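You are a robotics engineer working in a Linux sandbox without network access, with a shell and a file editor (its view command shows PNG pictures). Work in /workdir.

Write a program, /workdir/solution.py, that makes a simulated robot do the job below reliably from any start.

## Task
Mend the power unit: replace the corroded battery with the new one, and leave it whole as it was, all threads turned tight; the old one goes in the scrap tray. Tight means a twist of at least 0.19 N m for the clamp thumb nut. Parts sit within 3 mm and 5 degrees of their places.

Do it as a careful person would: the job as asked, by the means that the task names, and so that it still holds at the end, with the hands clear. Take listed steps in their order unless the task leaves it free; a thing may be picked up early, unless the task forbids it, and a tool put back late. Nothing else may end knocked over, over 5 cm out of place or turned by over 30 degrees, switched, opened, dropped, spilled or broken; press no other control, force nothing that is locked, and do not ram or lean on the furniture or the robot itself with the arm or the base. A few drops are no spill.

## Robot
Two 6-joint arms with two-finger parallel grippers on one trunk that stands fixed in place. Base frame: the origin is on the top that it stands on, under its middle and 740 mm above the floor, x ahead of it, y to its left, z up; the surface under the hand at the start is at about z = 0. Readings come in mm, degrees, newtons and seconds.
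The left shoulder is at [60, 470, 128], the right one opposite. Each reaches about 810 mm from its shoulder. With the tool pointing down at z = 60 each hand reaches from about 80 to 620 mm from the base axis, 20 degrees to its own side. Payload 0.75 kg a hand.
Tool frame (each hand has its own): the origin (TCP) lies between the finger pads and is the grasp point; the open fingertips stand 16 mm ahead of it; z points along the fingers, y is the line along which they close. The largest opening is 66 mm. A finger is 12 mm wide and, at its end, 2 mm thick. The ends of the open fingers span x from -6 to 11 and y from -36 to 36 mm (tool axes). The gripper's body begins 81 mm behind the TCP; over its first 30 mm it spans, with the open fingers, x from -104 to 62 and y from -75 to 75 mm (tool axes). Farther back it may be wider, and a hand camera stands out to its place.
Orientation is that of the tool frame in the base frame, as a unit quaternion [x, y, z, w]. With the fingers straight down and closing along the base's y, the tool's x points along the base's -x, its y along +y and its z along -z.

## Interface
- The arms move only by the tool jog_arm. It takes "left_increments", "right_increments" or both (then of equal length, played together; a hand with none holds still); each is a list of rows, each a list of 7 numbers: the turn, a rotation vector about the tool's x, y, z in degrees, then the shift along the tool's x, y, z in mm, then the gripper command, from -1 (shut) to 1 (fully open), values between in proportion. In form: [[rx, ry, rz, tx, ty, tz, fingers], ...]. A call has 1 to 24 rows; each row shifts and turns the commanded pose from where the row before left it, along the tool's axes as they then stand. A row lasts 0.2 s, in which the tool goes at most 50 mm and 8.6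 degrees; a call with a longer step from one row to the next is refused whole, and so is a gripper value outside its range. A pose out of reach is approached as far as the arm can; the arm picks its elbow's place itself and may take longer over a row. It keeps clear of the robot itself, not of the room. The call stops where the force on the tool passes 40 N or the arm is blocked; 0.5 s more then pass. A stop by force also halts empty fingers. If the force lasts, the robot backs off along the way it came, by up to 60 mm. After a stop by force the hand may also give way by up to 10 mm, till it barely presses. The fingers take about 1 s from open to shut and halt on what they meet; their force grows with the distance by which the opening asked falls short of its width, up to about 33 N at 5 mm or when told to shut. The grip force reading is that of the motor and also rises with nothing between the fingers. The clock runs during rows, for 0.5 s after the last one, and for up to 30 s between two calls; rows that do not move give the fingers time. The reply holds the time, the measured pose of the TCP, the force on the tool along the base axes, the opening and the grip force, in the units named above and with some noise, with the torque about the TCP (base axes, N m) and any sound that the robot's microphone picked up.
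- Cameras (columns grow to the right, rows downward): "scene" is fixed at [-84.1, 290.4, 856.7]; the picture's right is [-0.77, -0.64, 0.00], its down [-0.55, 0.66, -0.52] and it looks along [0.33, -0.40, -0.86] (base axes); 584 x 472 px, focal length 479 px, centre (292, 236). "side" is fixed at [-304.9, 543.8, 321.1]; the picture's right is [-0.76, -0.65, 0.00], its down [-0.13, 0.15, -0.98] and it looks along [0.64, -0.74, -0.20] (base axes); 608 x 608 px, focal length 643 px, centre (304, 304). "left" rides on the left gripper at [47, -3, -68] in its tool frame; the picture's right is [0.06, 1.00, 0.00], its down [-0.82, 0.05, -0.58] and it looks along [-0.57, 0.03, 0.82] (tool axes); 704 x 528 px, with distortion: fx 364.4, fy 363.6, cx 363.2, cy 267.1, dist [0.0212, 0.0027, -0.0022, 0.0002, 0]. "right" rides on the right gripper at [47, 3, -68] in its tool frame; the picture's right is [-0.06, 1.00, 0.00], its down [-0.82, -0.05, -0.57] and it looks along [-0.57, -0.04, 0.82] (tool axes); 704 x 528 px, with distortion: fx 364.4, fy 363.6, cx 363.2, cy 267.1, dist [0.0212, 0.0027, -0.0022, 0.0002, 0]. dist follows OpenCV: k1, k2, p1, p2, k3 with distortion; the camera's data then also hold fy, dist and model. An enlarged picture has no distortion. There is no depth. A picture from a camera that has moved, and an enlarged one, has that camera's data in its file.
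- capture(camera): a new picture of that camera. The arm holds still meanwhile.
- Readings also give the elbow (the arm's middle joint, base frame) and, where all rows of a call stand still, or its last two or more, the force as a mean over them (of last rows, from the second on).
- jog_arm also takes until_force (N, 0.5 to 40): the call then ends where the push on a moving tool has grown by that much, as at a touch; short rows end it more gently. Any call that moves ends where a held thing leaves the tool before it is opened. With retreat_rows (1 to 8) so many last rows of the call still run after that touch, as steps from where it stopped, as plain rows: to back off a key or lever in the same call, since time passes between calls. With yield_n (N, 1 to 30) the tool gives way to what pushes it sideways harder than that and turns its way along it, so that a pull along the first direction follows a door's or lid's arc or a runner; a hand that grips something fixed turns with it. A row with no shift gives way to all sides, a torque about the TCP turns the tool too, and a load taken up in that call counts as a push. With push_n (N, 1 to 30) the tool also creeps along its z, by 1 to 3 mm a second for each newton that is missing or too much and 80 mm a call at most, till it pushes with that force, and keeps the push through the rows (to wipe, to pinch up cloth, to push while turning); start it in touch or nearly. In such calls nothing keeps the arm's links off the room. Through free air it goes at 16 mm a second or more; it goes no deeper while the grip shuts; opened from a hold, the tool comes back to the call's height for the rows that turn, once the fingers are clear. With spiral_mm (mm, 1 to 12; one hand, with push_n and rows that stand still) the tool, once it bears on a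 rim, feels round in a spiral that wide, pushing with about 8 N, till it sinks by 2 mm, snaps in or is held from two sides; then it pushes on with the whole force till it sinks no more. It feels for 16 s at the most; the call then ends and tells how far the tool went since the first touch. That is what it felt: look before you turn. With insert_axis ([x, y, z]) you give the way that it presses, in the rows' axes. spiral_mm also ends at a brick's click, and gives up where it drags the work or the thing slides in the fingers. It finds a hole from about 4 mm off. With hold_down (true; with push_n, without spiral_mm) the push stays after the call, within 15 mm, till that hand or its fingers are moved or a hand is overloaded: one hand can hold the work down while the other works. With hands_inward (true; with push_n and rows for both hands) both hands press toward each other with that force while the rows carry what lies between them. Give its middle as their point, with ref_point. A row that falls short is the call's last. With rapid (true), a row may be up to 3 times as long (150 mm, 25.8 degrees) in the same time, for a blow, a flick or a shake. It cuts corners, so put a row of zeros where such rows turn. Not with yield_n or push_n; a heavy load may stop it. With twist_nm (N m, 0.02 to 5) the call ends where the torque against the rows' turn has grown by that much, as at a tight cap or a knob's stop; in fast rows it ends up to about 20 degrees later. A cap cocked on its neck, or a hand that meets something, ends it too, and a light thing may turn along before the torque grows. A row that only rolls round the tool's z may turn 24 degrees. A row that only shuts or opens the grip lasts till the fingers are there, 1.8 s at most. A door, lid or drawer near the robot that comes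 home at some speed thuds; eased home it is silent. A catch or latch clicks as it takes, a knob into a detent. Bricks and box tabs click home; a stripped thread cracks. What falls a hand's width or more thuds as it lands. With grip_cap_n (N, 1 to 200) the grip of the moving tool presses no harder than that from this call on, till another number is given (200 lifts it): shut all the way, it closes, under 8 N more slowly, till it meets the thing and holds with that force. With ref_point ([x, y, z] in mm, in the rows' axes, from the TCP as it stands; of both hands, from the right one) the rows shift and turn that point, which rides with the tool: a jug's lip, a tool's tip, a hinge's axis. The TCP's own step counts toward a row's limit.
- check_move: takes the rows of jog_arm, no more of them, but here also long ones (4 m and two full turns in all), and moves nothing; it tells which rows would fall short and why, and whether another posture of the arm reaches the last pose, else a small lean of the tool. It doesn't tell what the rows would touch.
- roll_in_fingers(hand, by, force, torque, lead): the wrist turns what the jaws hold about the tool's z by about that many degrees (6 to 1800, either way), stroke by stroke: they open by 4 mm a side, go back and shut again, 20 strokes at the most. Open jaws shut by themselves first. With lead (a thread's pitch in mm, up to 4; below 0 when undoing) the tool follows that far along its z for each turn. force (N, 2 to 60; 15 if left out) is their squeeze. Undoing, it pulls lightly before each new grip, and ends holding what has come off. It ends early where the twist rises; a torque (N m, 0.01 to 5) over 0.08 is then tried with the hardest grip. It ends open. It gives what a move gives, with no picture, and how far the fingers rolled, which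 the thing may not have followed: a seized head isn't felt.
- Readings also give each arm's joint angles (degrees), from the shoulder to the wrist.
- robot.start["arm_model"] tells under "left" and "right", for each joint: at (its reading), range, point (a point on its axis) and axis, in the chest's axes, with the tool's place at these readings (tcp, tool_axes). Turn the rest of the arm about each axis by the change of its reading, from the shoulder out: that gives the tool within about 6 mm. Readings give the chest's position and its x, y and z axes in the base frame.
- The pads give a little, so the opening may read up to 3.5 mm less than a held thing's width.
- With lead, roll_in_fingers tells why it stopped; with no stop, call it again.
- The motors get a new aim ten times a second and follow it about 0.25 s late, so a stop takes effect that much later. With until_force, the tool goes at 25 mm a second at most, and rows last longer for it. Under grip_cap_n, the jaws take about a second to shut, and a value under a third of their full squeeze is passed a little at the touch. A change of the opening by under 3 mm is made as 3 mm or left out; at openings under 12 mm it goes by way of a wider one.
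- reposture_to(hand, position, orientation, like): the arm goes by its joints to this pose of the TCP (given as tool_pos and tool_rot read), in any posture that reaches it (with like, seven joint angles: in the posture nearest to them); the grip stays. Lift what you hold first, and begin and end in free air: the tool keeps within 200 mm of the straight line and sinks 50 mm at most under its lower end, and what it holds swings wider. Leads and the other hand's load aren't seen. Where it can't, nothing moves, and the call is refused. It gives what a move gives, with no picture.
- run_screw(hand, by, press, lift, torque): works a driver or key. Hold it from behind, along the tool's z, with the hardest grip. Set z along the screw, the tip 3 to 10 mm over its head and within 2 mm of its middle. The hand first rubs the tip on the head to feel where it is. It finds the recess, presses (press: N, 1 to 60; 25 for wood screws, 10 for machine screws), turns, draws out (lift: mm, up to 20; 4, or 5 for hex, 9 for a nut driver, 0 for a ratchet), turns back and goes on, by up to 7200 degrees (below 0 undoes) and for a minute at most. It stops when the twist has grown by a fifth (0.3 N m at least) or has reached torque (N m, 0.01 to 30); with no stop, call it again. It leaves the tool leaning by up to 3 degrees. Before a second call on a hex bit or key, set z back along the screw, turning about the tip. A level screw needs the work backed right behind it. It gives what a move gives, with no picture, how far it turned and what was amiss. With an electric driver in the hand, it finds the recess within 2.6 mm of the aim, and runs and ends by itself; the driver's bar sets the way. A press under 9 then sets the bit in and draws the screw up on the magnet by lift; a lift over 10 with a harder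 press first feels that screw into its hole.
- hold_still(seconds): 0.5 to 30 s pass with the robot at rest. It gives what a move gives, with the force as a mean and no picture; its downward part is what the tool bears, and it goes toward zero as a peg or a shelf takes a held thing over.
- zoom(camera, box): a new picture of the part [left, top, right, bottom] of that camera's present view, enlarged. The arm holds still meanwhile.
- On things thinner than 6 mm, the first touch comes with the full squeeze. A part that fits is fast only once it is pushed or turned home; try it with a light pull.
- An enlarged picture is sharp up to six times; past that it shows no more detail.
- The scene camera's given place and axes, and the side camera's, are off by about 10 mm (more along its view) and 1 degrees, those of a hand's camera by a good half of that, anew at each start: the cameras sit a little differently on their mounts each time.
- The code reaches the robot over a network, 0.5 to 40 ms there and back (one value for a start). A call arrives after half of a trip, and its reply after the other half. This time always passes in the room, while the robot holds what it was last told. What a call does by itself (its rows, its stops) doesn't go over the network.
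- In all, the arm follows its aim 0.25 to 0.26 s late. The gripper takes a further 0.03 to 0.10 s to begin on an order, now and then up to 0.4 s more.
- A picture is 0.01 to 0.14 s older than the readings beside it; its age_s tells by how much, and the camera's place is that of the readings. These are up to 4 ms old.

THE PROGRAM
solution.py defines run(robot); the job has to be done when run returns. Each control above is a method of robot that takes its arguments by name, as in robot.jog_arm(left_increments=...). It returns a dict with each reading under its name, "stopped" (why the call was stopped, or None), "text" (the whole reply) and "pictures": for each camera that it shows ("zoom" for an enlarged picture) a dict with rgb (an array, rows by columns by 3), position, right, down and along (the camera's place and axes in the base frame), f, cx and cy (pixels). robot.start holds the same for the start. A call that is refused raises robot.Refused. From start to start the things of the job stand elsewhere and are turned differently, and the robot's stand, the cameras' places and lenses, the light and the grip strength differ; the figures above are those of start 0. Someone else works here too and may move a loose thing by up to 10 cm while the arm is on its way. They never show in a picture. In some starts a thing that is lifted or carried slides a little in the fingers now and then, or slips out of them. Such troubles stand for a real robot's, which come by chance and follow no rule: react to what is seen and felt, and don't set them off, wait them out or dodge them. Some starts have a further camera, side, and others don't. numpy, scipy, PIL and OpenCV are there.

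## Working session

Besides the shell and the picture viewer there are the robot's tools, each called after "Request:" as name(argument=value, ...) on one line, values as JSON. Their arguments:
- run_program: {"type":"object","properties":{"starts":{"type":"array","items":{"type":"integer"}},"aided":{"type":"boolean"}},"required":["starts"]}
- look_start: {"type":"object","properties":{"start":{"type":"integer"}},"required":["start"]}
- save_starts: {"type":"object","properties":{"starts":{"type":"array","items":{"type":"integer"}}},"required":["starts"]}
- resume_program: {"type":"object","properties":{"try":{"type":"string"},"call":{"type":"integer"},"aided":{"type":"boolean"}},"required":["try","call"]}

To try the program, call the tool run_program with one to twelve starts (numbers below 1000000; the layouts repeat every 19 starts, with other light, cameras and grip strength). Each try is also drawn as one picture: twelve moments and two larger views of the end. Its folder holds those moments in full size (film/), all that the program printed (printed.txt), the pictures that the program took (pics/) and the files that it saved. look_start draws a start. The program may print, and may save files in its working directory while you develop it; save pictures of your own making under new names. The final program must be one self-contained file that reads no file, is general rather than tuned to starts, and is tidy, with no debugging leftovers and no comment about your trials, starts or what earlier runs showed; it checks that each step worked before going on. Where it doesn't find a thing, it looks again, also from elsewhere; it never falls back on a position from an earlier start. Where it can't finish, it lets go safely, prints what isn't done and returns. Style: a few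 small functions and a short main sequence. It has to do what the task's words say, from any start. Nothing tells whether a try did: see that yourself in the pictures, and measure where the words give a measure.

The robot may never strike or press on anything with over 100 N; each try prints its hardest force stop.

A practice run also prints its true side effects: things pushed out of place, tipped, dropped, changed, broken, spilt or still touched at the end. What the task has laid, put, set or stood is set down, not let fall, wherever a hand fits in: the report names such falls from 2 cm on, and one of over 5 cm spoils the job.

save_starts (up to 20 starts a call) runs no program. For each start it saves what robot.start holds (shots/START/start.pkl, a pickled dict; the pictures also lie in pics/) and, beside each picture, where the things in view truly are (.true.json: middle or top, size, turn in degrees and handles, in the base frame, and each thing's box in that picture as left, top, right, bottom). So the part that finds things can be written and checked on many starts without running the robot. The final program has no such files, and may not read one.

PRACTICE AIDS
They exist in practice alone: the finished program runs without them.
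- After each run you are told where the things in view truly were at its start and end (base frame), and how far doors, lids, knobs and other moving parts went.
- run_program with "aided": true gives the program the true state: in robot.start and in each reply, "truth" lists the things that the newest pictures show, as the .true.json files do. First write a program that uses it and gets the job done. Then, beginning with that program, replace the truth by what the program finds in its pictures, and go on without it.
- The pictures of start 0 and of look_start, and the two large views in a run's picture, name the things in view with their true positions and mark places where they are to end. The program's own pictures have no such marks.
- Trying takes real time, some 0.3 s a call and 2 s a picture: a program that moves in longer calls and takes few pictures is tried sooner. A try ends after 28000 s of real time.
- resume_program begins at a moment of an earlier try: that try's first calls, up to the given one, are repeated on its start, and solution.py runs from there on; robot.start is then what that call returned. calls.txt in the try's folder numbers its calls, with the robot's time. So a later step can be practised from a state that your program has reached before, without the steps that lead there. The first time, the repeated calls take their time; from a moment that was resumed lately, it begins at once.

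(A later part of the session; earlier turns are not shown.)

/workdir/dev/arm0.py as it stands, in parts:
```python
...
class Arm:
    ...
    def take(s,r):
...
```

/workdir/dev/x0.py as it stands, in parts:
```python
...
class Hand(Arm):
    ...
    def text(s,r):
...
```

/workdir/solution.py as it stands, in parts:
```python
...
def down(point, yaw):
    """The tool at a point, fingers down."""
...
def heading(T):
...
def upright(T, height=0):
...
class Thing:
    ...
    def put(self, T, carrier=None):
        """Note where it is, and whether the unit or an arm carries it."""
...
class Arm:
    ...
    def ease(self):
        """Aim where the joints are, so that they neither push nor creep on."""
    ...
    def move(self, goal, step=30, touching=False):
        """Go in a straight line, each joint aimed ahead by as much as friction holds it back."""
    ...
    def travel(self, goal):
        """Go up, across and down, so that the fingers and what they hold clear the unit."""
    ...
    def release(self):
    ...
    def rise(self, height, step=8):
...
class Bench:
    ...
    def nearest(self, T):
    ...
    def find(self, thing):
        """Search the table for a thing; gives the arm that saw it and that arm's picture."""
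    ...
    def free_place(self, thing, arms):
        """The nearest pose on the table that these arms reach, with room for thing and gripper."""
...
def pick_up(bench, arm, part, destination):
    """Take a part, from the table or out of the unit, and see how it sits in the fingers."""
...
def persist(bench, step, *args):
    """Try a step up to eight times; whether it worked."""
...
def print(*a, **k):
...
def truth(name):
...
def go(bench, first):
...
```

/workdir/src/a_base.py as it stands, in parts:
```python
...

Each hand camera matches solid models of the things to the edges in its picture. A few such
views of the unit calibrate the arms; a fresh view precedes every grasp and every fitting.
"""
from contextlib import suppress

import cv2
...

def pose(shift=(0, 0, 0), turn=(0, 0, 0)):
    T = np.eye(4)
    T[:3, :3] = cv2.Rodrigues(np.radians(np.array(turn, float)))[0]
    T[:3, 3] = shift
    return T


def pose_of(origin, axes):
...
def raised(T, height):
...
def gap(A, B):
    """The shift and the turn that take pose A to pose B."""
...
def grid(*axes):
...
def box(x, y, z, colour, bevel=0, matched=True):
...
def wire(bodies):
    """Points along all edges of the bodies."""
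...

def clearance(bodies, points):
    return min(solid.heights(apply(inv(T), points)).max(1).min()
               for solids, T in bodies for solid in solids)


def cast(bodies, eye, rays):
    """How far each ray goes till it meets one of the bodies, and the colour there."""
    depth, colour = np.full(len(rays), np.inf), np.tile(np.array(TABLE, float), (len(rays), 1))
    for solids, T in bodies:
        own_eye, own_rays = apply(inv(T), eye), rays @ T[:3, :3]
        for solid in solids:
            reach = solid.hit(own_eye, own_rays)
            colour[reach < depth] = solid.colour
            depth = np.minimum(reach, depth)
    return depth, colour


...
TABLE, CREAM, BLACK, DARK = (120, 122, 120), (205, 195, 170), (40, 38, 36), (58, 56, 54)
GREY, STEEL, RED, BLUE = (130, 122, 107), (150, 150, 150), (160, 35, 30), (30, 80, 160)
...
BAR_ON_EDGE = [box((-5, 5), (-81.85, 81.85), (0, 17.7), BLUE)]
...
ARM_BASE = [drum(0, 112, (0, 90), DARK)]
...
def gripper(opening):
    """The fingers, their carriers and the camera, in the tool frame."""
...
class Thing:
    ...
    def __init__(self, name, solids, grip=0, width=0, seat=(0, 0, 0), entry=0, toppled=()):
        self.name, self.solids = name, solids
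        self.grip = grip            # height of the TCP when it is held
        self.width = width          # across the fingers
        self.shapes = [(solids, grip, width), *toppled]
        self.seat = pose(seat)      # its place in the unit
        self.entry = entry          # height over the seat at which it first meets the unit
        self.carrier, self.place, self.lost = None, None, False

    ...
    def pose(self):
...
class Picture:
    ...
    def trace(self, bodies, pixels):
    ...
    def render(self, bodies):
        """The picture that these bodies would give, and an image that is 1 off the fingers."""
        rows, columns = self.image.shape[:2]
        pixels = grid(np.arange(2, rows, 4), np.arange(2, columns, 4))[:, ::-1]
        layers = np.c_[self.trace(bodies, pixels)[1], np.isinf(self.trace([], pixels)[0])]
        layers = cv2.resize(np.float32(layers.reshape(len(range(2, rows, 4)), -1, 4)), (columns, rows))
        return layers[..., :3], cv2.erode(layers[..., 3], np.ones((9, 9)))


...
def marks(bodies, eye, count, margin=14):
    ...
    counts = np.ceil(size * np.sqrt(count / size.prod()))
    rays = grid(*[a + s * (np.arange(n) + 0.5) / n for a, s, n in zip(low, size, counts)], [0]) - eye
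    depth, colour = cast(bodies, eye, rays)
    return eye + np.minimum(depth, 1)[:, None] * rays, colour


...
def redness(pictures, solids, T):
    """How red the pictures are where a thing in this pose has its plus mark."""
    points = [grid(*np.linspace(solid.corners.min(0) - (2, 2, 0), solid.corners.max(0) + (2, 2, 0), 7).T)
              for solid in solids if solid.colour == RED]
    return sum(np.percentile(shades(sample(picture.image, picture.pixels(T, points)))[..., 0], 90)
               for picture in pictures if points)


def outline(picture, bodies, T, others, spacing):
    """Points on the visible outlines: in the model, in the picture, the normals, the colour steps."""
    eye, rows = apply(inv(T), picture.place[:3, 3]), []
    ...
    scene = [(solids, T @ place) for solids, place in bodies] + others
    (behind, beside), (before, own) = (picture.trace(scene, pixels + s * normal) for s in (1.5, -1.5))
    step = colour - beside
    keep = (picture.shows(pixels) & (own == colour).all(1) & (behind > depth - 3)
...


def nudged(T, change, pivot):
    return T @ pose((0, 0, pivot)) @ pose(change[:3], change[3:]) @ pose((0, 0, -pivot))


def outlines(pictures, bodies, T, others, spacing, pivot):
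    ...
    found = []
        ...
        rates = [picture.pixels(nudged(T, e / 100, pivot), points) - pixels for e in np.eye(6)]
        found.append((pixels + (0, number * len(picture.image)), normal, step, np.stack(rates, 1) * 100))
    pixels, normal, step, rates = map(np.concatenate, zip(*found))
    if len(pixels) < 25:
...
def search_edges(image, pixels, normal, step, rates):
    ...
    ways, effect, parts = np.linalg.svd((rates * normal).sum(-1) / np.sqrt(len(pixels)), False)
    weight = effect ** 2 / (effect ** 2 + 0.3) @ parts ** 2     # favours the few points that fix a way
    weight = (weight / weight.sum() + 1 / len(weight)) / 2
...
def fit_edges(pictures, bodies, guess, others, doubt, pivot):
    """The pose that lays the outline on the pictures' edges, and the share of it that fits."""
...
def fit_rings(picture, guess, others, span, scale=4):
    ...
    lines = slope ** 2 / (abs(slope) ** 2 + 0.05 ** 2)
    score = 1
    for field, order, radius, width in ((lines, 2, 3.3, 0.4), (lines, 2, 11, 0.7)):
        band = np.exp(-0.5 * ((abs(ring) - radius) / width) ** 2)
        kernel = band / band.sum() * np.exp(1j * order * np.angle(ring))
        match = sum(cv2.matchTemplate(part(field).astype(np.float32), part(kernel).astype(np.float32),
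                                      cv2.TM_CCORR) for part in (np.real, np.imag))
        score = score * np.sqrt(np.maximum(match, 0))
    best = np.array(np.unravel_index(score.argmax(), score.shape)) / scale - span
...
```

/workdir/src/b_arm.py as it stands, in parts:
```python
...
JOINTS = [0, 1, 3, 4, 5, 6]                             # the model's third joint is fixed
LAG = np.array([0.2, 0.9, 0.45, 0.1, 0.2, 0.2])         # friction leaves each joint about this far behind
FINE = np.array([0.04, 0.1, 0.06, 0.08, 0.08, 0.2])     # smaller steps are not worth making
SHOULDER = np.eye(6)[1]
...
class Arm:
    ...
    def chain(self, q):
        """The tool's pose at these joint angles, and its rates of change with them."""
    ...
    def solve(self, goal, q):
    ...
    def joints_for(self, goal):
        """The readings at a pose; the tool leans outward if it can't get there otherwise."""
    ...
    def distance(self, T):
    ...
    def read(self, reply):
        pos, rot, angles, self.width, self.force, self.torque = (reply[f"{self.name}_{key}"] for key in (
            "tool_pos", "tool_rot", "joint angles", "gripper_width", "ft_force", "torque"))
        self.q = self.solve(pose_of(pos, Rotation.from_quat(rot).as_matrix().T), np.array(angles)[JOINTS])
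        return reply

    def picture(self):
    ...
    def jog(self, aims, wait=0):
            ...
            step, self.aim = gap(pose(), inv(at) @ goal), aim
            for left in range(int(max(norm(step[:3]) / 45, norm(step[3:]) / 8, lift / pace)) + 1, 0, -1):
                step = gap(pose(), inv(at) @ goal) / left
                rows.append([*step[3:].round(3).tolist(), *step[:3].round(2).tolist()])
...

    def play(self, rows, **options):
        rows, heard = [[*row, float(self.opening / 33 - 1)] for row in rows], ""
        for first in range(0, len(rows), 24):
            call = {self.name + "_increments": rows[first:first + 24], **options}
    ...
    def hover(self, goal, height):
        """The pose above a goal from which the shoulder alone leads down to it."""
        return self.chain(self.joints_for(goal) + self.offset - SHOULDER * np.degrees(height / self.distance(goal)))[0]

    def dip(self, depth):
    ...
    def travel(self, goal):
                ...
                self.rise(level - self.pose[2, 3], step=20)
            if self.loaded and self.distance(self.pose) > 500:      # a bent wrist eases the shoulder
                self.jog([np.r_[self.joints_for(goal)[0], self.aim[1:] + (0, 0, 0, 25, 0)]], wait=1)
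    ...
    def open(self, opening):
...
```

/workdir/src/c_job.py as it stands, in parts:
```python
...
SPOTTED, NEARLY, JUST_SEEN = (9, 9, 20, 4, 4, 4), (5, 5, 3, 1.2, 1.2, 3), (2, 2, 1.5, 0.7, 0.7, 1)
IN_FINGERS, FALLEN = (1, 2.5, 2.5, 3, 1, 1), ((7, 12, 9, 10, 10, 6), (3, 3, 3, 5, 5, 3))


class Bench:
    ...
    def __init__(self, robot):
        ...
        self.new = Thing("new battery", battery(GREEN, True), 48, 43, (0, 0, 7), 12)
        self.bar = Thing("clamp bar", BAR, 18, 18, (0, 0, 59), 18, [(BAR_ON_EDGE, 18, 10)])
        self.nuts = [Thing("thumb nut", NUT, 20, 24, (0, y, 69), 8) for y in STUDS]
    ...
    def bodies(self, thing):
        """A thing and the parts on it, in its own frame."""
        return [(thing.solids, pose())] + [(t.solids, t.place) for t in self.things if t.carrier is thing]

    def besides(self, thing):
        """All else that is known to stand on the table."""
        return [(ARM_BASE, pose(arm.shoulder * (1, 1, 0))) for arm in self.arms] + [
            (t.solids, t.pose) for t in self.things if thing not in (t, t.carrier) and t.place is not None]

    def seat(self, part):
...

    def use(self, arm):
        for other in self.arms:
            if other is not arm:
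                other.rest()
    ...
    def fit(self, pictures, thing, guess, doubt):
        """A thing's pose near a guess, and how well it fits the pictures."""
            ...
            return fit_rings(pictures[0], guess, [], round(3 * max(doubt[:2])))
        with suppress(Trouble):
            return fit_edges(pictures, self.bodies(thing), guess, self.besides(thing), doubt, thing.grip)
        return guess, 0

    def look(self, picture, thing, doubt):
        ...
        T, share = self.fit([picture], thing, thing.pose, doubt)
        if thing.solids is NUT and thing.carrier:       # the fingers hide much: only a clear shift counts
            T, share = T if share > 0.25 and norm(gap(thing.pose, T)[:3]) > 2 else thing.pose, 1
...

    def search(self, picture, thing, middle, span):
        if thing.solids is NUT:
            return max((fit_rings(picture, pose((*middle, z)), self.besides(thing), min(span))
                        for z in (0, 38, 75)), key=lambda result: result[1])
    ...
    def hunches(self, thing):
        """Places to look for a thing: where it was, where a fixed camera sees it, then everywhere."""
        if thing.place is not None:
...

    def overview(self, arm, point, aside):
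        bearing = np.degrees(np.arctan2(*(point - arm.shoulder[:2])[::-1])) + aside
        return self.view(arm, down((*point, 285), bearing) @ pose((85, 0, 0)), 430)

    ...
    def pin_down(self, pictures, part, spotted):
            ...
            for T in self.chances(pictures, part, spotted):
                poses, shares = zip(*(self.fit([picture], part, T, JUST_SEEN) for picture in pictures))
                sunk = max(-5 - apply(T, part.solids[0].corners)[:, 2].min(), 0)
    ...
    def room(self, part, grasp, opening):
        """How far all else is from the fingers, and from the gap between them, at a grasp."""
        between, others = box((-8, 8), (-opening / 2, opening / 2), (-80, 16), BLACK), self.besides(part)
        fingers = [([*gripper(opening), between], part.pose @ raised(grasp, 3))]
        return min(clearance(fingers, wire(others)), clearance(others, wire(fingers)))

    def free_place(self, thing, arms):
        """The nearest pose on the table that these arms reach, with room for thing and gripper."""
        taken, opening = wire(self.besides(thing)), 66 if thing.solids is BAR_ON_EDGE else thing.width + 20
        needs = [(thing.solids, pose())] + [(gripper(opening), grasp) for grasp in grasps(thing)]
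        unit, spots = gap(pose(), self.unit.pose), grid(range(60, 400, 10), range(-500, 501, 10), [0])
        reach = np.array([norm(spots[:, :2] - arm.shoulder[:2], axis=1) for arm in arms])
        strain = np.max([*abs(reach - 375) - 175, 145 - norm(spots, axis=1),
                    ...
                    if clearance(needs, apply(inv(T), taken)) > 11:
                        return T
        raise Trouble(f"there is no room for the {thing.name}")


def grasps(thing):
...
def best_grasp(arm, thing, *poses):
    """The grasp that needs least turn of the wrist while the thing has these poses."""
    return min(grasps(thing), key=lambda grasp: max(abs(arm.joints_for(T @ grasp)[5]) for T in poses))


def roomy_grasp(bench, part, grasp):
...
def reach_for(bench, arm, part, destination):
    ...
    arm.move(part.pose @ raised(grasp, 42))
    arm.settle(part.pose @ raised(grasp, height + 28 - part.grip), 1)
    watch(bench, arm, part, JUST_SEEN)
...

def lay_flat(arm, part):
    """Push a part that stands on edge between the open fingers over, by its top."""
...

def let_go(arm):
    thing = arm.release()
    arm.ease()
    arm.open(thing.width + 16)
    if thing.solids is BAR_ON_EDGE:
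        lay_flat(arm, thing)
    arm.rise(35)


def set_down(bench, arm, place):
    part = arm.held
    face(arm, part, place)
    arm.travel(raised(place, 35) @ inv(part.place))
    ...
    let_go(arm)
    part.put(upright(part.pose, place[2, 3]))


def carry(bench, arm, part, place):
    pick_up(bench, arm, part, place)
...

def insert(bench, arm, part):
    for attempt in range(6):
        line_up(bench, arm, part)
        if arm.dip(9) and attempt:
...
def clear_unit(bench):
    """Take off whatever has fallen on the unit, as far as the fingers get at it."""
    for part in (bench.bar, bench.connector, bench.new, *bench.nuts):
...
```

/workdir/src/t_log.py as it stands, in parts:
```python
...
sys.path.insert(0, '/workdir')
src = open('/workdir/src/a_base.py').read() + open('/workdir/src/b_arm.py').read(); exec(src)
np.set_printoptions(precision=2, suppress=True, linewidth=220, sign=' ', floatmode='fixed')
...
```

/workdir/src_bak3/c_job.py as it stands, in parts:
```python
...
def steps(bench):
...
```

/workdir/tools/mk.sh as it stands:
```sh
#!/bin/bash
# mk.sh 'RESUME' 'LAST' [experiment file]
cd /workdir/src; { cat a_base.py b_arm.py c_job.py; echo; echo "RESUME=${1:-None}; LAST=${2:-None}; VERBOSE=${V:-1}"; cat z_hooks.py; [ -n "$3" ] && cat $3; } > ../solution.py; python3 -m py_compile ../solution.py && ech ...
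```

```bash
cd /workdir; python3 - <<'E'
a=open('src/a_base.py').read(); b=open('src/b_arm.py').read(); c=open('src/c_job.py').read()
def sub(s,x,y):
    assert s.count(x)==1,(s.count(x),x); return s.replace(x,y)
a=sub(a,'''Each hand camera matches solid models of the things to the edges in its picture. A few such
views of the unit calibrate the arms; a fresh view precedes every grasp and every fitting.
''','''Each hand camera matches solid models of the things to the edges in its picture. A few such
views of the unit calibrate the arms; a fresh view precedes every grasp and every fitting.
A step that fails raises Trouble: the hands are freed, what is lost is sought, and the step is
tried again. The job itself is listed in 'plan', at the end.
''')
a=sub(a,'''        layers = cv2.resize(np.float32(layers.reshape(len(range(2, rows, 4)), -1, 4)), (columns, rows))
''','''        layers = np.float32(layers).reshape(len(range(2, rows, 4)), -1, 4)
        layers = cv2.resize(layers, (columns, rows))
''')
a=sub(a,'''    rays = grid(*[a + s * (np.arange(n) + 0.5) / n for a, s, n in zip(low, size, counts)], [0]) - eye
''','''    xs, ys = (a + s * (np.arange(n) + 0.5) / n for a, s, n in zip(low, size, counts))
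    rays = grid(xs, ys, [0]) - eye
''')
a=sub(a,'''    points = [grid(*np.linspace(solid.corners.min(0) - (2, 2, 0), solid.corners.max(0) + (2, 2, 0), 7).T)
              for solid in solids if solid.colour == RED]
''','''    points = [grid(*np.linspace(corners.min(0) - (2, 2, 0), corners.max(0) + (2, 2, 0), 7).T)
              for corners in (solid.corners for solid in solids if solid.colour == RED)]
''')
a=sub(a,'"""Points on the visible outlines: in the model, in the picture, the normals, the colour steps."""','"""Points on the visible outlines, their pixels, their normals and the colour steps there."""')
a=sub(a,'''    (behind, beside), (before, own) = (picture.trace(scene, pixels + s * normal) for s in (1.5, -1.5))
''','''    behind, beside = picture.trace(scene, pixels + 1.5 * normal)
    before, own = picture.trace(scene, pixels - 1.5 * normal)
''')
a=sub(a,'''        found.append((pixels + (0, number * len(picture.image)), normal, step, np.stack(rates, 1) * 100))
''','''        stacked = pixels + (0, number * len(picture.image))
        found.append((stacked, normal, step, np.stack(rates, 1) * 100))
''')
a=sub(a,'''@ parts ** 2     # favours the few points that fix a way''','''@ parts ** 2     # favours points that fix a way''')
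a=sub(a,'''    score = 1
    for field, order, radius, width in ((lines, 2, 3.3, 0.4), (lines, 2, 11, 0.7)):
        band = np.exp(-0.5 * ((abs(ring) - radius) / width) ** 2)
        kernel = band / band.sum() * np.exp(1j * order * np.angle(ring))
        match = sum(cv2.matchTemplate(part(field).astype(np.float32), part(kernel).astype(np.float32),
                                      cv2.TM_CCORR) for part in (np.real, np.imag))
''','''    score = 1
    for radius, width in ((3.3, 0.4), (11, 0.7)):
        band = np.exp(-0.5 * ((abs(ring) - radius) / width) ** 2)
        kernel = band / band.sum() * np.exp(2j * np.angle(ring))
        match = sum(cv2.matchTemplate(part(lines).astype("f4"), part(kernel).astype("f4"),
                                      cv2.TM_CCORR) for part in (np.real, np.imag))
''')
a=sub(a,'''def pose(shift=(0, 0, 0), turn=(0, 0, 0)):
''','''def pose(shift=(0, 0, 0), turn=(0, 0, 0)):
    """A 4 x 4 pose from a position and a rotation vector."""
''')
a=sub(a,'''def clearance(bodies, points):
''','''def clearance(bodies, points):
    """How far the nearest of the points is outside the bodies; below 0 if inside."""
''')
a=sub(a,'''def cast(bodies''','''def cast(bodies''')
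a=sub(a,'''        self.shapes = [(solids, grip, width), *toppled]
''','''        self.shapes = [(solids, grip, width), *toppled]     # the ways in which it can lie
''')
a=sub(a,'''def nudged(T, change, pivot):
''','''def nudged(T, change, pivot):
    """A pose shifted and turned about the point at this height in its own frame."""
''')
b=sub(b,'''# friction leaves each joint about this far behind''','''# how far friction holds each joint back''')
b=sub(b,'''        pos, rot, angles, self.width, self.force, self.torque = (reply[f"{self.name}_{key}"] for key in (
            "tool_pos", "tool_rot", "joint angles", "gripper_width", "ft_force", "torque"))
        self.q = self.solve(pose_of(pos, Rotation.from_quat(rot).as_matrix().T), np.array(angles)[JOINTS])
''','''        keys = "tool_pos", "tool_rot", "joint angles", "gripper_width", "ft_force", "torque"
        position, turn, angles, self.width, self.force, self.torque = (
            reply[f"{self.name}_{key}"] for key in keys)
        tool = pose_of(position, Rotation.from_quat(turn).as_matrix().T)
        self.q = self.solve(tool, np.array(angles)[JOINTS])
''')
b=sub(b,'''            for left in range(int(max(norm(step[:3]) / 45, norm(step[3:]) / 8, lift / pace)) + 1, 0, -1):
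''','''            count = int(max(norm(step[:3]) / 45, norm(step[3:]) / 8, lift / pace)) + 1
            for left in range(count, 0, -1):
''')
b=sub(b,'''        return self.chain(self.joints_for(goal) + self.offset - SHOULDER * np.degrees(height / self.distance(goal)))[0]
''','''        angle = np.degrees(height / self.distance(goal))
        return self.chain(self.joints_for(goal) + self.offset - SHOULDER * angle)[0]
''')
b=sub(b,'''> 500:      # a bent wrist eases the shoulder''','''> 500:  # a bent wrist eases the shoulder''')
b=sub(b,'''    def play(self, rows, **options):
''','''    def play(self, rows, **options):
        """Run rows of jog_arm and see that what is held stays held; gives the replies' text."""
''')
c=sub(c,'''        return [(thing.solids, pose())] + [(t.solids, t.place) for t in self.things if t.carrier is thing]
''','''        parts = [(part.solids, part.place) for part in self.parts if part.carrier is thing]
        return [(thing.solids, pose()), *parts]
''')
c=sub(c,'''        return [(ARM_BASE, pose(arm.shoulder * (1, 1, 0))) for arm in self.arms] + [
            (t.solids, t.pose) for t in self.things if thing not in (t, t.carrier) and t.place is not None]
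''','''        bases = [(ARM_BASE, pose(arm.shoulder * (1, 1, 0))) for arm in self.arms]
        return bases + [(other.solids, other.pose) for other in self.things
                        if thing not in (other, other.carrier) and other.place is not None]
''')
c=sub(c,'''    def use(self, arm):
''','''    def use(self, arm):
        """Take all arms but this one out of the way."""
''')
c=sub(c,'''        with suppress(Trouble):
            return fit_edges(pictures, self.bodies(thing), guess, self.besides(thing), doubt, thing.grip)
''','''        bodies, others = self.bodies(thing), self.besides(thing)
        with suppress(Trouble):
            return fit_edges(pictures, bodies, guess, others, doubt, thing.grip)
''')
c=sub(c,'''thing.carrier:       # the fingers hide much: only a clear shift counts''','''thing.carrier:       # largely hidden: only a clear shift counts''')
c=sub(c,'''    def search(self, picture, thing, middle, span):
''','''    def search(self, picture, thing, middle, span):
        """The best pose for a thing within a span around a point, and how well it fits."""
''')
c=sub(c,'"""Places to look for a thing: where it was, where a fixed camera sees it, then everywhere."""','"""Where to look for a thing: where it was, where a fixed camera sees it, everywhere."""')
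c=sub(c,'''    def overview(self, arm, point, aside):
''','''    def overview(self, arm, point, aside):
        """A picture of the table around a point, with the hand turned aside by this angle."""
''')
c=sub(c,'''zip(*(self.fit([picture], part, T, JUST_SEEN) for picture in pictures))''','''zip(*(self.fit([view], part, T, JUST_SEEN) for view in pictures))''')
c=sub(c,'''        between, others = box((-8, 8), (-opening / 2, opening / 2), (-80, 16), BLACK), self.besides(part)
        fingers = [([*gripper(opening), between], part.pose @ raised(grasp, 3))]
''','''        between = box((-8, 8), (-opening / 2, opening / 2), (-80, 16), BLACK)
        fingers = [([*gripper(opening), between], part.pose @ raised(grasp, 3))]
        others = self.besides(part)
''')
c=sub(c,'''        taken, opening = wire(self.besides(thing)), 66 if thing.solids is BAR_ON_EDGE else thing.width + 20
''','''        opening = 66 if thing.solids is BAR_ON_EDGE else thing.width + 20
''')
c=sub(c,'''        unit, spots = gap(pose(), self.unit.pose), grid(range(60, 400, 10), range(-500, 501, 10), [0])
''','''        unit, taken = gap(pose(), self.unit.pose), wire(self.besides(thing))
        spots = grid(range(60, 400, 10), range(-500, 501, 10), [0])
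''')
c=sub(c,'''    return min(grasps(thing), key=lambda grasp: max(abs(arm.joints_for(T @ grasp)[5]) for T in poses))
''','''    return min(grasps(thing),
               key=lambda grasp: max(abs(arm.joints_for(T @ grasp)[5]) for T in poses))
''')
c=sub(c,'''def set_down(bench, arm, place):
''','''def set_down(bench, arm, place):
    """Lower the held part till it is felt to stand, then let go."""
''')
c=sub(c,'''def insert(bench, arm, part):
''','''def insert(bench, arm, part):
    """Seat the held part; line it up anew, and feel for the way in, while it doesn't take."""
''')
c=sub(c,'"""Take off whatever has fallen on the unit, as far as the fingers get at it."""','"""Stand on the table any part that lies on another thing, if the fingers get at it."""')
open('src/a_base.py','w').write(a); open('src/b_arm.py','w').write(b); open('src/c_job.py','w').write(c)
E
cat src/a_base.py src/b_arm.py src/c_job.py > solution.py; awk 'length>100' solution.py | wc -l; python3 /tmp/names.py solution.py; python3 -m py_compile solution.py; wc -l solution.py; grep -n -i -E 'print|open\(|pickle|trial|start [0-9]' solution.py | grep -v -E '\.open\(|def open'; OMP_NUM_THREADS=1 python3 /tmp/d8.py '06[89]_start2' | head -3
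```

```text
0
unused {'run'}
unused attrs set()
1251 solution.py
1218:            print("Trouble:", trouble)
1251:        print("Not done:", "; ".join(step[0] for step in steps))
cla 2 BAR s0.89 m0.85 q0.77 e2 t0/180 z-0 
con 2 CONN s0.76 m0.70 q0.75 e1 t1/0 z59 
thu 2 NUT1 s0.82 m0.87 q0.82 e1 t0/180 z0 
```

```bash
cd /workdir; cp solution.py /workdir/dev/clean_v1.py; grep '== BAR' runs/074_start86/dbg.txt; cat > src/x9.py <<'E'
def experiment(bench):
    bar = bench.bar; arm = bench.nearest(bar.pose)
    try:
        for tilt in (74, 80, 68):
            pick_up(bench, arm, bar, bar.pose)
            place = pose((230, -340, 0), (0, 0, 0)); place = pose((130, -120, 0))
            arm.travel(raised(bench.free_place(bar, [arm]), 90) @ inv(bar.place)); T = arm.pose
            G = max((T @ pose(turn=(s * tilt, 0, 0)) for s in (1, -1)), key=lambda G: G[0, 2])
            for k in (1, 2, 3, 4): arm.move(T @ pose(turn=gap(pose(), inv(T) @ G)[3:] * k / 4))
            G[2, 3] = 58; arm.move(G, step=5); print('tilted', gap(G, arm.pose))
            arm.release(); arm.open(40); arm.rise(70); arm.move(down(arm.pose[:3, 3], heading(T)))
            bar.lost = True; bench.find(bar); print('found', truth('clamp bar'), bar.solids is BAR_ON_EDGE)
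            if bar.solids is BAR_ON_EDGE: break
        print('result', persist(bench, put_in, bar), truth('clamp bar'))
    except Exception: print(traceback.format_exc())
E
tools/mk.sh '("074_start86","BAR")' None x9.py
```

```text
== BAR call 377 t 618.8 cpu 28
built
```

Request:
resume_program(try="074_start86", call=377, aided=true)

```text
start 86: the program ran to its end; ended at 1396 s after 485 calls; force stops 0; side effects: pu bar is still touched; picture: runs/075_start86/film.png
truly, at the start (base frame, mm): new battery middle [341.0, 99.0, 28.0], turned 102.0 degrees; battery clamp bar middle [263.0, -180.0, 64.0], turned -90.0 degrees; clamp thumb nut middle [263.0, -112.0, 75.0], turned -90.0 degrees; clamp thumb nut middle [263.0, -248.0, 75.0], turned -90.0 degrees; battery connector middle [292.0, -180.0, 72.0], turned -90.0 degrees; corroded battery middle [263.0, -180.0, 35.0], turned -90.0 degrees; scrap tray top [301.0, -440.0, 4.0], turned -90.0 degrees; scrap tray middle [301.0, -440.0, 15.0], turned -90.0 degrees; lock power unit middle [291.0, -150.0, 39.0], turned -90.0 degrees; terminal block middle [636.0, 430.0, 8.0], turned -83.0 degrees; leaflet middle [542.0, -189.0, 133.0], turned -91.0 degrees; sealed screw tub middle [696.0, 330.0, 32.0], turned -86.0 degrees
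truly, at the end (base frame, mm): new battery middle [263.0, -181.0, 35.0], turned -90.0 degrees; battery clamp bar middle [56.0, -262.0, 9.0], turned -90.0 degrees; clamp thumb nut middle [168.0, -110.0, 6.0], turned -123.0 degrees; clamp thumb nut middle [208.0, -310.0, 6.0], turned -83.0 degrees; battery connector middle [183.0, -176.0, 13.0], turned -93.0 degrees; corroded battery middle [302.0, -435.0, 32.0], turned 90.0 degrees; scrap tray top [301.0, -440.0, 4.0], turned -90.0 degrees; lock power unit middle [290.0, -150.0, 39.0], turned -90.0 degrees; scrap tray middle [301.0, -440.0, 15.0], turned -90.0 degrees
```

```bash
cd /workdir; cut -c1-190 runs/075_start86/dbg.txt | grep -v -E '^Trouble|spot' | tail -32
```

```text
  L043 #715 clamp bar q0.84 d [ 0.   0.6  0.1 -0.3  0.  -0. ] at [  89.4 -260.2   34.9   -0.4    0.2   -0.9] [  87 -264   45]y-90t90
   lower [-0.9  1.6 -1.1  0.2  0.1  0.2] F [-1.1, -1.7, 12.8]
   let go clamp bar [-176.2  -78.   -60.     0.1    0.3    0.2]
  L044 #736 clamp bar q0.50 d [ 3.8 -2.7  4.1  0.9 -0.1  0.2] at [  78.8 -261.     4.1    0.9   -0.1   -0.4] [  73 -262    9]y-89t90
  L045 #741 clamp bar q0.50 d [-0.8  3.4  2.5  0.8  0.  -0.3] at [  78.1 -257.6    2.5    0.8    0.    -0.7] [  73 -262    9]y-89t90
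  !! #746 the fingers missed the clamp bar < grip pick_up put_in persist experiment run <module>
   pin D_046 clamp bar [  78.1 -261.6    0. ] -> [  77.1 -261.8    0.2   -0.     0.5    0.3] 0.75 1 [  76 -262    9]y-90t90 11
   place clamp bar [-185.5  -79.7    0. ] 0.0 s
  L047 #761 clamp bar q0.63 d [ 0.9  2.1 -1.8 -0.2  0.3 -1.3] at [  77.9 -259.7   -1.5   -0.2    0.8   -1. ] [  76 -262    9]y-90t90
  L048 #765 clamp bar q0.79 d [-0.4 -0.7 -1.7 -0.3 -0.  -0.1] at [  77.5 -260.3   -1.7   -0.3   -0.    -1.1] [  76 -262    9]y-90t90
   settle right 10 [-0.2 -0.5  0.1 -0.2 -0.1 -0. ] [ 0.4  1.5 -0.8 -0.6 -0.3  0.8] [0.1 0.6 0.3 0.1 0.2 0.3]
   hold right 8.8 [-0.  -0.4 18.1]
  L049 #779 clamp bar q0.85 d [-0.1  0.7 -1.3 -0.3  0.  -0.1] at [  76.3 -263.    10.3   -0.7    0.    -0.9] [  74 -266   21]y-90t90
  L050 #781 clamp bar q0.85 d [ 0.   0.6  0.2 -0.4 -0.   0. ] at [  79.7 -260.    34.8   -0.7    0.2   -0.5] [  78 -263   45]y-89t90
   lower [-1.   0.6 -1.1  0.1 -0.  -0. ] F [-1.3, -1.1, 15.2]
   let go clamp bar [-186.3  -79.   -60.1    0.     0.2   -0. ]
  L051 #801 clamp bar q0.51 d [ 3.3 -2.   4.2  1.  -0.1 -0. ] at [  68.3 -261.2    4.2    1.    -0.1   -0.9] [  62 -263    9]y-90t90
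  L052 #806 clamp bar q0.50 d [-0.2  3.1  2.2  0.7  0.  -0.2] at [  68.2 -258.1    2.2    0.7    0.    -1. ] [  62 -263    9]y-90t90
  !! #810 the fingers missed the clamp bar < grip pick_up put_in persist experiment run <module>
   pin D_053 clamp bar [  68.2 -264.1    0. ] -> [  67.7 -262.9   -1.6   -2.1   -0.8   -0.5] 0.71 1 [  66 -263    9]y-90t90 11
   place clamp bar [-195.5  -79.7    0. ] 0.0 s
  L054 #825 clamp bar q0.69 d [ 0.5  1.4  2.   0.3  0.3 -0.7] at [  68.2 -261.5    0.4   -1.7   -0.6   -1.2] [  66 -263    9]y-90t90
  L055 #829 clamp bar q0.73 d [-0.6 -0.2 -1.3 -0.2  0.  -0.2] at [  67.6 -261.7   -1.3   -0.2    0.    -1.4] [  66 -263    9]y-90t90
   hold right 8.8 [-0.  -0.2 17.8]
  L056 #836 clamp bar q0.84 d [-0.1  1.6 -1.  -0.2  0.  -0.1] at [  67.1 -259.1   14.5   -0.4    0.1   -1.3] [  65 -262   25]y-90t90
  L057 #838 clamp bar q0.85 d [ 0.   0.5  0.  -0.2 -0.  -0. ] at [  68.7 -260.4   34.3   -0.2   -0.1   -0.9] [  67 -264   45]y-90t90
   lower [-0.5  0.9 -1.2  0.2 -0.  -0.1] F [-0.5, -1.9, 16.7]
   let go clamp bar [-195.9  -78.7  -60.2    0.1    0.2   -0.1]
  L058 #855 clamp bar q0.56 d [ 3.8 -1.   4.3  0.9 -0.1  0.2] at [  59.3 -260.     4.3    0.9   -0.1   -0.7] [  53 -262    9]y-90t90
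  L059 #859 clamp bar q0.50 d [-0.8  3.3  2.4  0.8  0.  -0.1] at [  58.6 -256.7    2.4    0.8    0.    -0.8] [  53 -262    9]y-90t90
  !! #862 the fingers missed the clamp bar < grip pick_up put_in persist experiment run <module>
result False [  56 -262    9]y-90t90
```

```bash
cd /workdir; python3 - <<'E'
c=open('src/c_job.py').read()
def sub(s,x,y):
    assert s.count(x)==1,(s.count(x),x); return s.replace(x,y)
i,j=c.index('def lay_flat('),c.index('def set_down(')
c=c[:i]+'''def let_go(arm):
    thing = arm.release()
    arm.ease()
    arm.open(thing.width + 16)
    arm.move(arm.pose @ pose((0, 0, -35)), step=8)


'''+c[j:]
c=sub(c,'''    part.put(upright(part.pose, place[2, 3]))
''','''    part.put(upright(part.pose, place[2, 3]))
    if part.solids is BAR_ON_EDGE:
        bench.find(part)
''')
c=sub(c,'''        opening = 66 if thing.solids is BAR_ON_EDGE else thing.width + 20
        needs = [(thing.solids, pose())] + [(gripper(opening), grasp) for grasp in grasps(thing)]
''','''        lean = TOPPLING if thing.solids is BAR_ON_EDGE else pose()
        needs = [(gripper(thing.width + 20), lean @ grasp) for grasp in grasps(thing)]
        needs.append((thing.solids, lean))
''')
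c=sub(c,'''> 11:
                        return T
''','''> 11:
                        return T @ lean
''')
c=sub(c,'''(3, 3, 3, 5, 5, 3))
''','''(3, 3, 3, 5, 5, 3))
TOPPLING = pose((0, 0, 3), (0, -42, 0))     # let go like this, a bar on edge falls flat
''')
c=sub(c,'[(BAR_ON_EDGE, 18, 10)]','[(BAR_ON_EDGE, 24, 10)]')
open('src/c_job.py','w').write(c)
E
sed -i 's/arm.settle(part.pose @ raised(grasp, height + 28 - part.grip), 1)/&/' src/c_job.py; tools/mk.sh '("074_start86","BAR")' None x9.py; python3 /tmp/names.py solution.py | grep undefined
```

```text
built
```

Request:
resume_program(try="074_start86", call=377, aided=true)

```text
start 86: the program ran to its end; ended at 886 s after 153 calls; force stops 0; side effects: none; picture: runs/076_start86/film.png
truly, at the start (base frame, mm): new battery middle [341.0, 99.0, 28.0], turned 102.0 degrees; battery clamp bar middle [263.0, -180.0, 64.0], turned -90.0 degrees; clamp thumb nut middle [263.0, -112.0, 75.0], turned -90.0 degrees; clamp thumb nut middle [263.0, -248.0, 75.0], turned -90.0 degrees; battery connector middle [292.0, -180.0, 72.0], turned -90.0 degrees; corroded battery middle [263.0, -180.0, 35.0], turned -90.0 degrees; scrap tray top [301.0, -440.0, 4.0], turned -90.0 degrees; scrap tray middle [301.0, -440.0, 15.0], turned -90.0 degrees; lock power unit middle [291.0, -150.0, 39.0], turned -90.0 degrees; terminal block middle [636.0, 430.0, 8.0], turned -83.0 degrees; leaflet middle [542.0, -189.0, 133.0], turned -91.0 degrees; sealed screw tub middle [696.0, 330.0, 32.0], turned -86.0 degrees
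truly, at the end (base frame, mm): new battery middle [263.0, -181.0, 35.0], turned -90.0 degrees; battery clamp bar middle [262.0, -180.0, 64.0], turned -90.0 degrees; clamp thumb nut middle [168.0, -110.0, 6.0], turned -123.0 degrees; clamp thumb nut middle [209.0, -310.0, 6.0], turned -84.0 degrees; battery connector middle [181.0, -173.0, 13.0], turned -79.0 degrees; corroded battery middle [302.0, -435.0, 32.0], turned 90.0 degrees; scrap tray top [301.0, -440.0, 4.0], turned -90.0 degrees; lock power unit middle [290.0, -150.0, 39.0], turned -90.0 degrees; leaflet middle [542.0, -189.0, 133.0], turned -91.0 degrees; scrap tray middle [301.0, -440.0, 15.0], turned -90.0 degrees
```

```bash
cd /workdir; cut -c1-170 runs/076_start86/dbg.txt | grep -E 'found|!!|pin|lower|let go|result|place|tilted'
```

```text
   place clamp bar [-125.5  -69.7    0. ] 0.0 s
tilted [ 0.7  0.6  1.9 -0.2 -0.5 -0.1]
   pin D_004 clamp bar [ 166.7 -251.9    0. ] -> [ 166.2 -252.     0.1   -0.1    0.3   18. ] 0.81 0 [ 165 -252    5]y-71t0 10
found [ 165 -252    5]y-71t0 False
   place clamp bar [-125.5  -69.7    0. ] 0.1 s
tilted [ 0.9  1.   2.   0.1 -0.5 -0.3]
   pin D_008 clamp bar [ 154.7 -290.7    0. ] -> [ 151.2 -263.8   -3.5   -1.2    4.     9.9] 0.76 0 [ 151 -266    5]y-79t180 10
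found [ 151 -266    5]y-79t180 False
   place clamp bar [-125.5  -89.7    0. ] 0.0 s
tilted [ 1.6  0.1  1.9 -0.1 -0.3 -0.1]
   pin D_012 clamp bar [ 161.3 -289.     0. ] -> [ 161.4 -267.    -4.8    0.9    2.7    2.8] 0.82 0 [ 160 -270    5]y-87t0 9
found [ 160 -270    5]y-87t0 False
   lower [-0.6  0.4 -0.3  0.3 -0.2  0. ] F [-0.6, -2.0, 17.2]
   let go clamp bar [-0.5  0.5 -0.3  0.3 -0.2  0. ]
result True [ 262 -180   64]y-90t0
```

```bash
cd /workdir; grep -n -E 'found|^  L0|pin' runs/075_start86/dbg.txt | cut -c1-60 | grep -A2 -m2 found; wc -l runs/075_start86/calls.txt; grep -n capture runs/075_start86/calls.txt | awk -F: '$1>385' | head -12 | cut -c1-70 | tr '\n' ';'
```

```text
9:found [ 160 -260    9]y-65t90 True
11:  L005 #415 clamp bar q0.64 d [ 1.3  1.6 -0.6 -0.3  0.1 -
12:  L006 #422 clamp bar q0.85 d [-0.7 -1.3 -1.  -0.2  0.  -
862 runs/075_start86/calls.txt
388:388 633.9 s capture;394:394 641.3 s capture;406:406 667.4 s capture;408:408 671.4 s capture;411:411 677.9 s capture;415:415 696.8 s capture;422:422 704.8 s capture;430:430 714.8 s capture;434:434 720.9 s capture;452:452 744.8 s capture;457:457 750.4 s capture;466:466 764.9 s capture;
```

```bash
cd /workdir; cat > src/x10.py <<'E'
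def experiment(bench):
    bar = bench.bar
    try:
        for arm in bench.arms: arm.aim = arm.q - arm.sag; arm.opening = 66
        bar.put(pose((160, -260, 0))); bench.find(bar); print('found', truth('clamp bar'), bar.solids is BAR_ON_EDGE)
        print('result', persist(bench, put_in, bar), truth('clamp bar'))
    except Exception: print(traceback.format_exc())
E
tools/mk.sh '("074_start86","BAR")' None x10.py
```

```text
built
```

Request:
resume_program(try="075_start86", call=410, aided=true)

```text
start 86: the program ran to its end; ended at 817 s after 88 calls; force stops 0; side effects: none; picture: runs/077_start86/film.png
truly, at the start (base frame, mm): new battery middle [341.0, 99.0, 28.0], turned 102.0 degrees; battery clamp bar middle [263.0, -180.0, 64.0], turned -90.0 degrees; clamp thumb nut middle [263.0, -112.0, 75.0], turned -90.0 degrees; clamp thumb nut middle [263.0, -248.0, 75.0], turned -90.0 degrees; battery connector middle [292.0, -180.0, 72.0], turned -90.0 degrees; corroded battery middle [263.0, -180.0, 35.0], turned -90.0 degrees; scrap tray top [301.0, -440.0, 4.0], turned -90.0 degrees; scrap tray middle [301.0, -440.0, 15.0], turned -90.0 degrees; lock power unit middle [291.0, -150.0, 39.0], turned -90.0 degrees; terminal block middle [636.0, 430.0, 8.0], turned -83.0 degrees; leaflet middle [542.0, -189.0, 133.0], turned -91.0 degrees; sealed screw tub middle [696.0, 330.0, 32.0], turned -86.0 degrees
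truly, at the end (base frame, mm): new battery middle [263.0, -181.0, 35.0], turned -90.0 degrees; battery clamp bar middle [263.0, -180.0, 64.0], turned -90.0 degrees; clamp thumb nut middle [168.0, -110.0, 6.0], turned -123.0 degrees; clamp thumb nut middle [208.0, -310.0, 6.0], turned -83.0 degrees; battery connector middle [183.0, -176.0, 13.0], turned -93.0 degrees; corroded battery middle [302.0, -435.0, 32.0], turned 90.0 degrees; scrap tray top [301.0, -440.0, 4.0], turned -90.0 degrees; lock power unit middle [290.0, -150.0, 39.0], turned -90.0 degrees; leaflet middle [542.0, -189.0, 133.0], turned -91.0 degrees; scrap tray middle [301.0, -440.0, 15.0], turned -90.0 degrees
```

```bash
cd /workdir; cut -c1-150 runs/077_start86/dbg.txt | grep -E 'found|!!|pin|lower|result'; cp -r src src_bak9; cat src/a_base.py src/b_arm.py src/c_job.py > solution.py; cp solution.py dev/clean_v2.py; awk 'length>100' solution.py | wc -l; python3 /tmp/names.py solution.py; python3 -m py_compile solution.py && md5sum solution.py
```

```text
   pin D_001 clamp bar [ 163. -259.    0.] -> [ 161.  -258.5   -0.2   -0.1    0.6   24.4] 0.84 1 [ 160 -260    9]y-65t90 10
found [ 160 -260    9]y-65t90 True
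   lower [ 3.1 -1.2 -0.6  0.1 -0.1 -0.4] F [-3.1, -0.6, 8.7]
   pin D_006 clamp bar [ 129.2 -261.3    0. ] -> [ 130.4 -259.4    0.7    0.1    0.2   -0.6] 0.81 0 [ 129 -260    5]y-90t0 9
   lower [ 0.5  0.6 -1.   0.5 -0.4  0.1] F [-0.9, -1.8, 16.2]
result True [ 263 -180   64]y-90t0
0
unused {'run'}
unused attrs set()
c31e15c130279cafbe99a64357053942  solution.py
```

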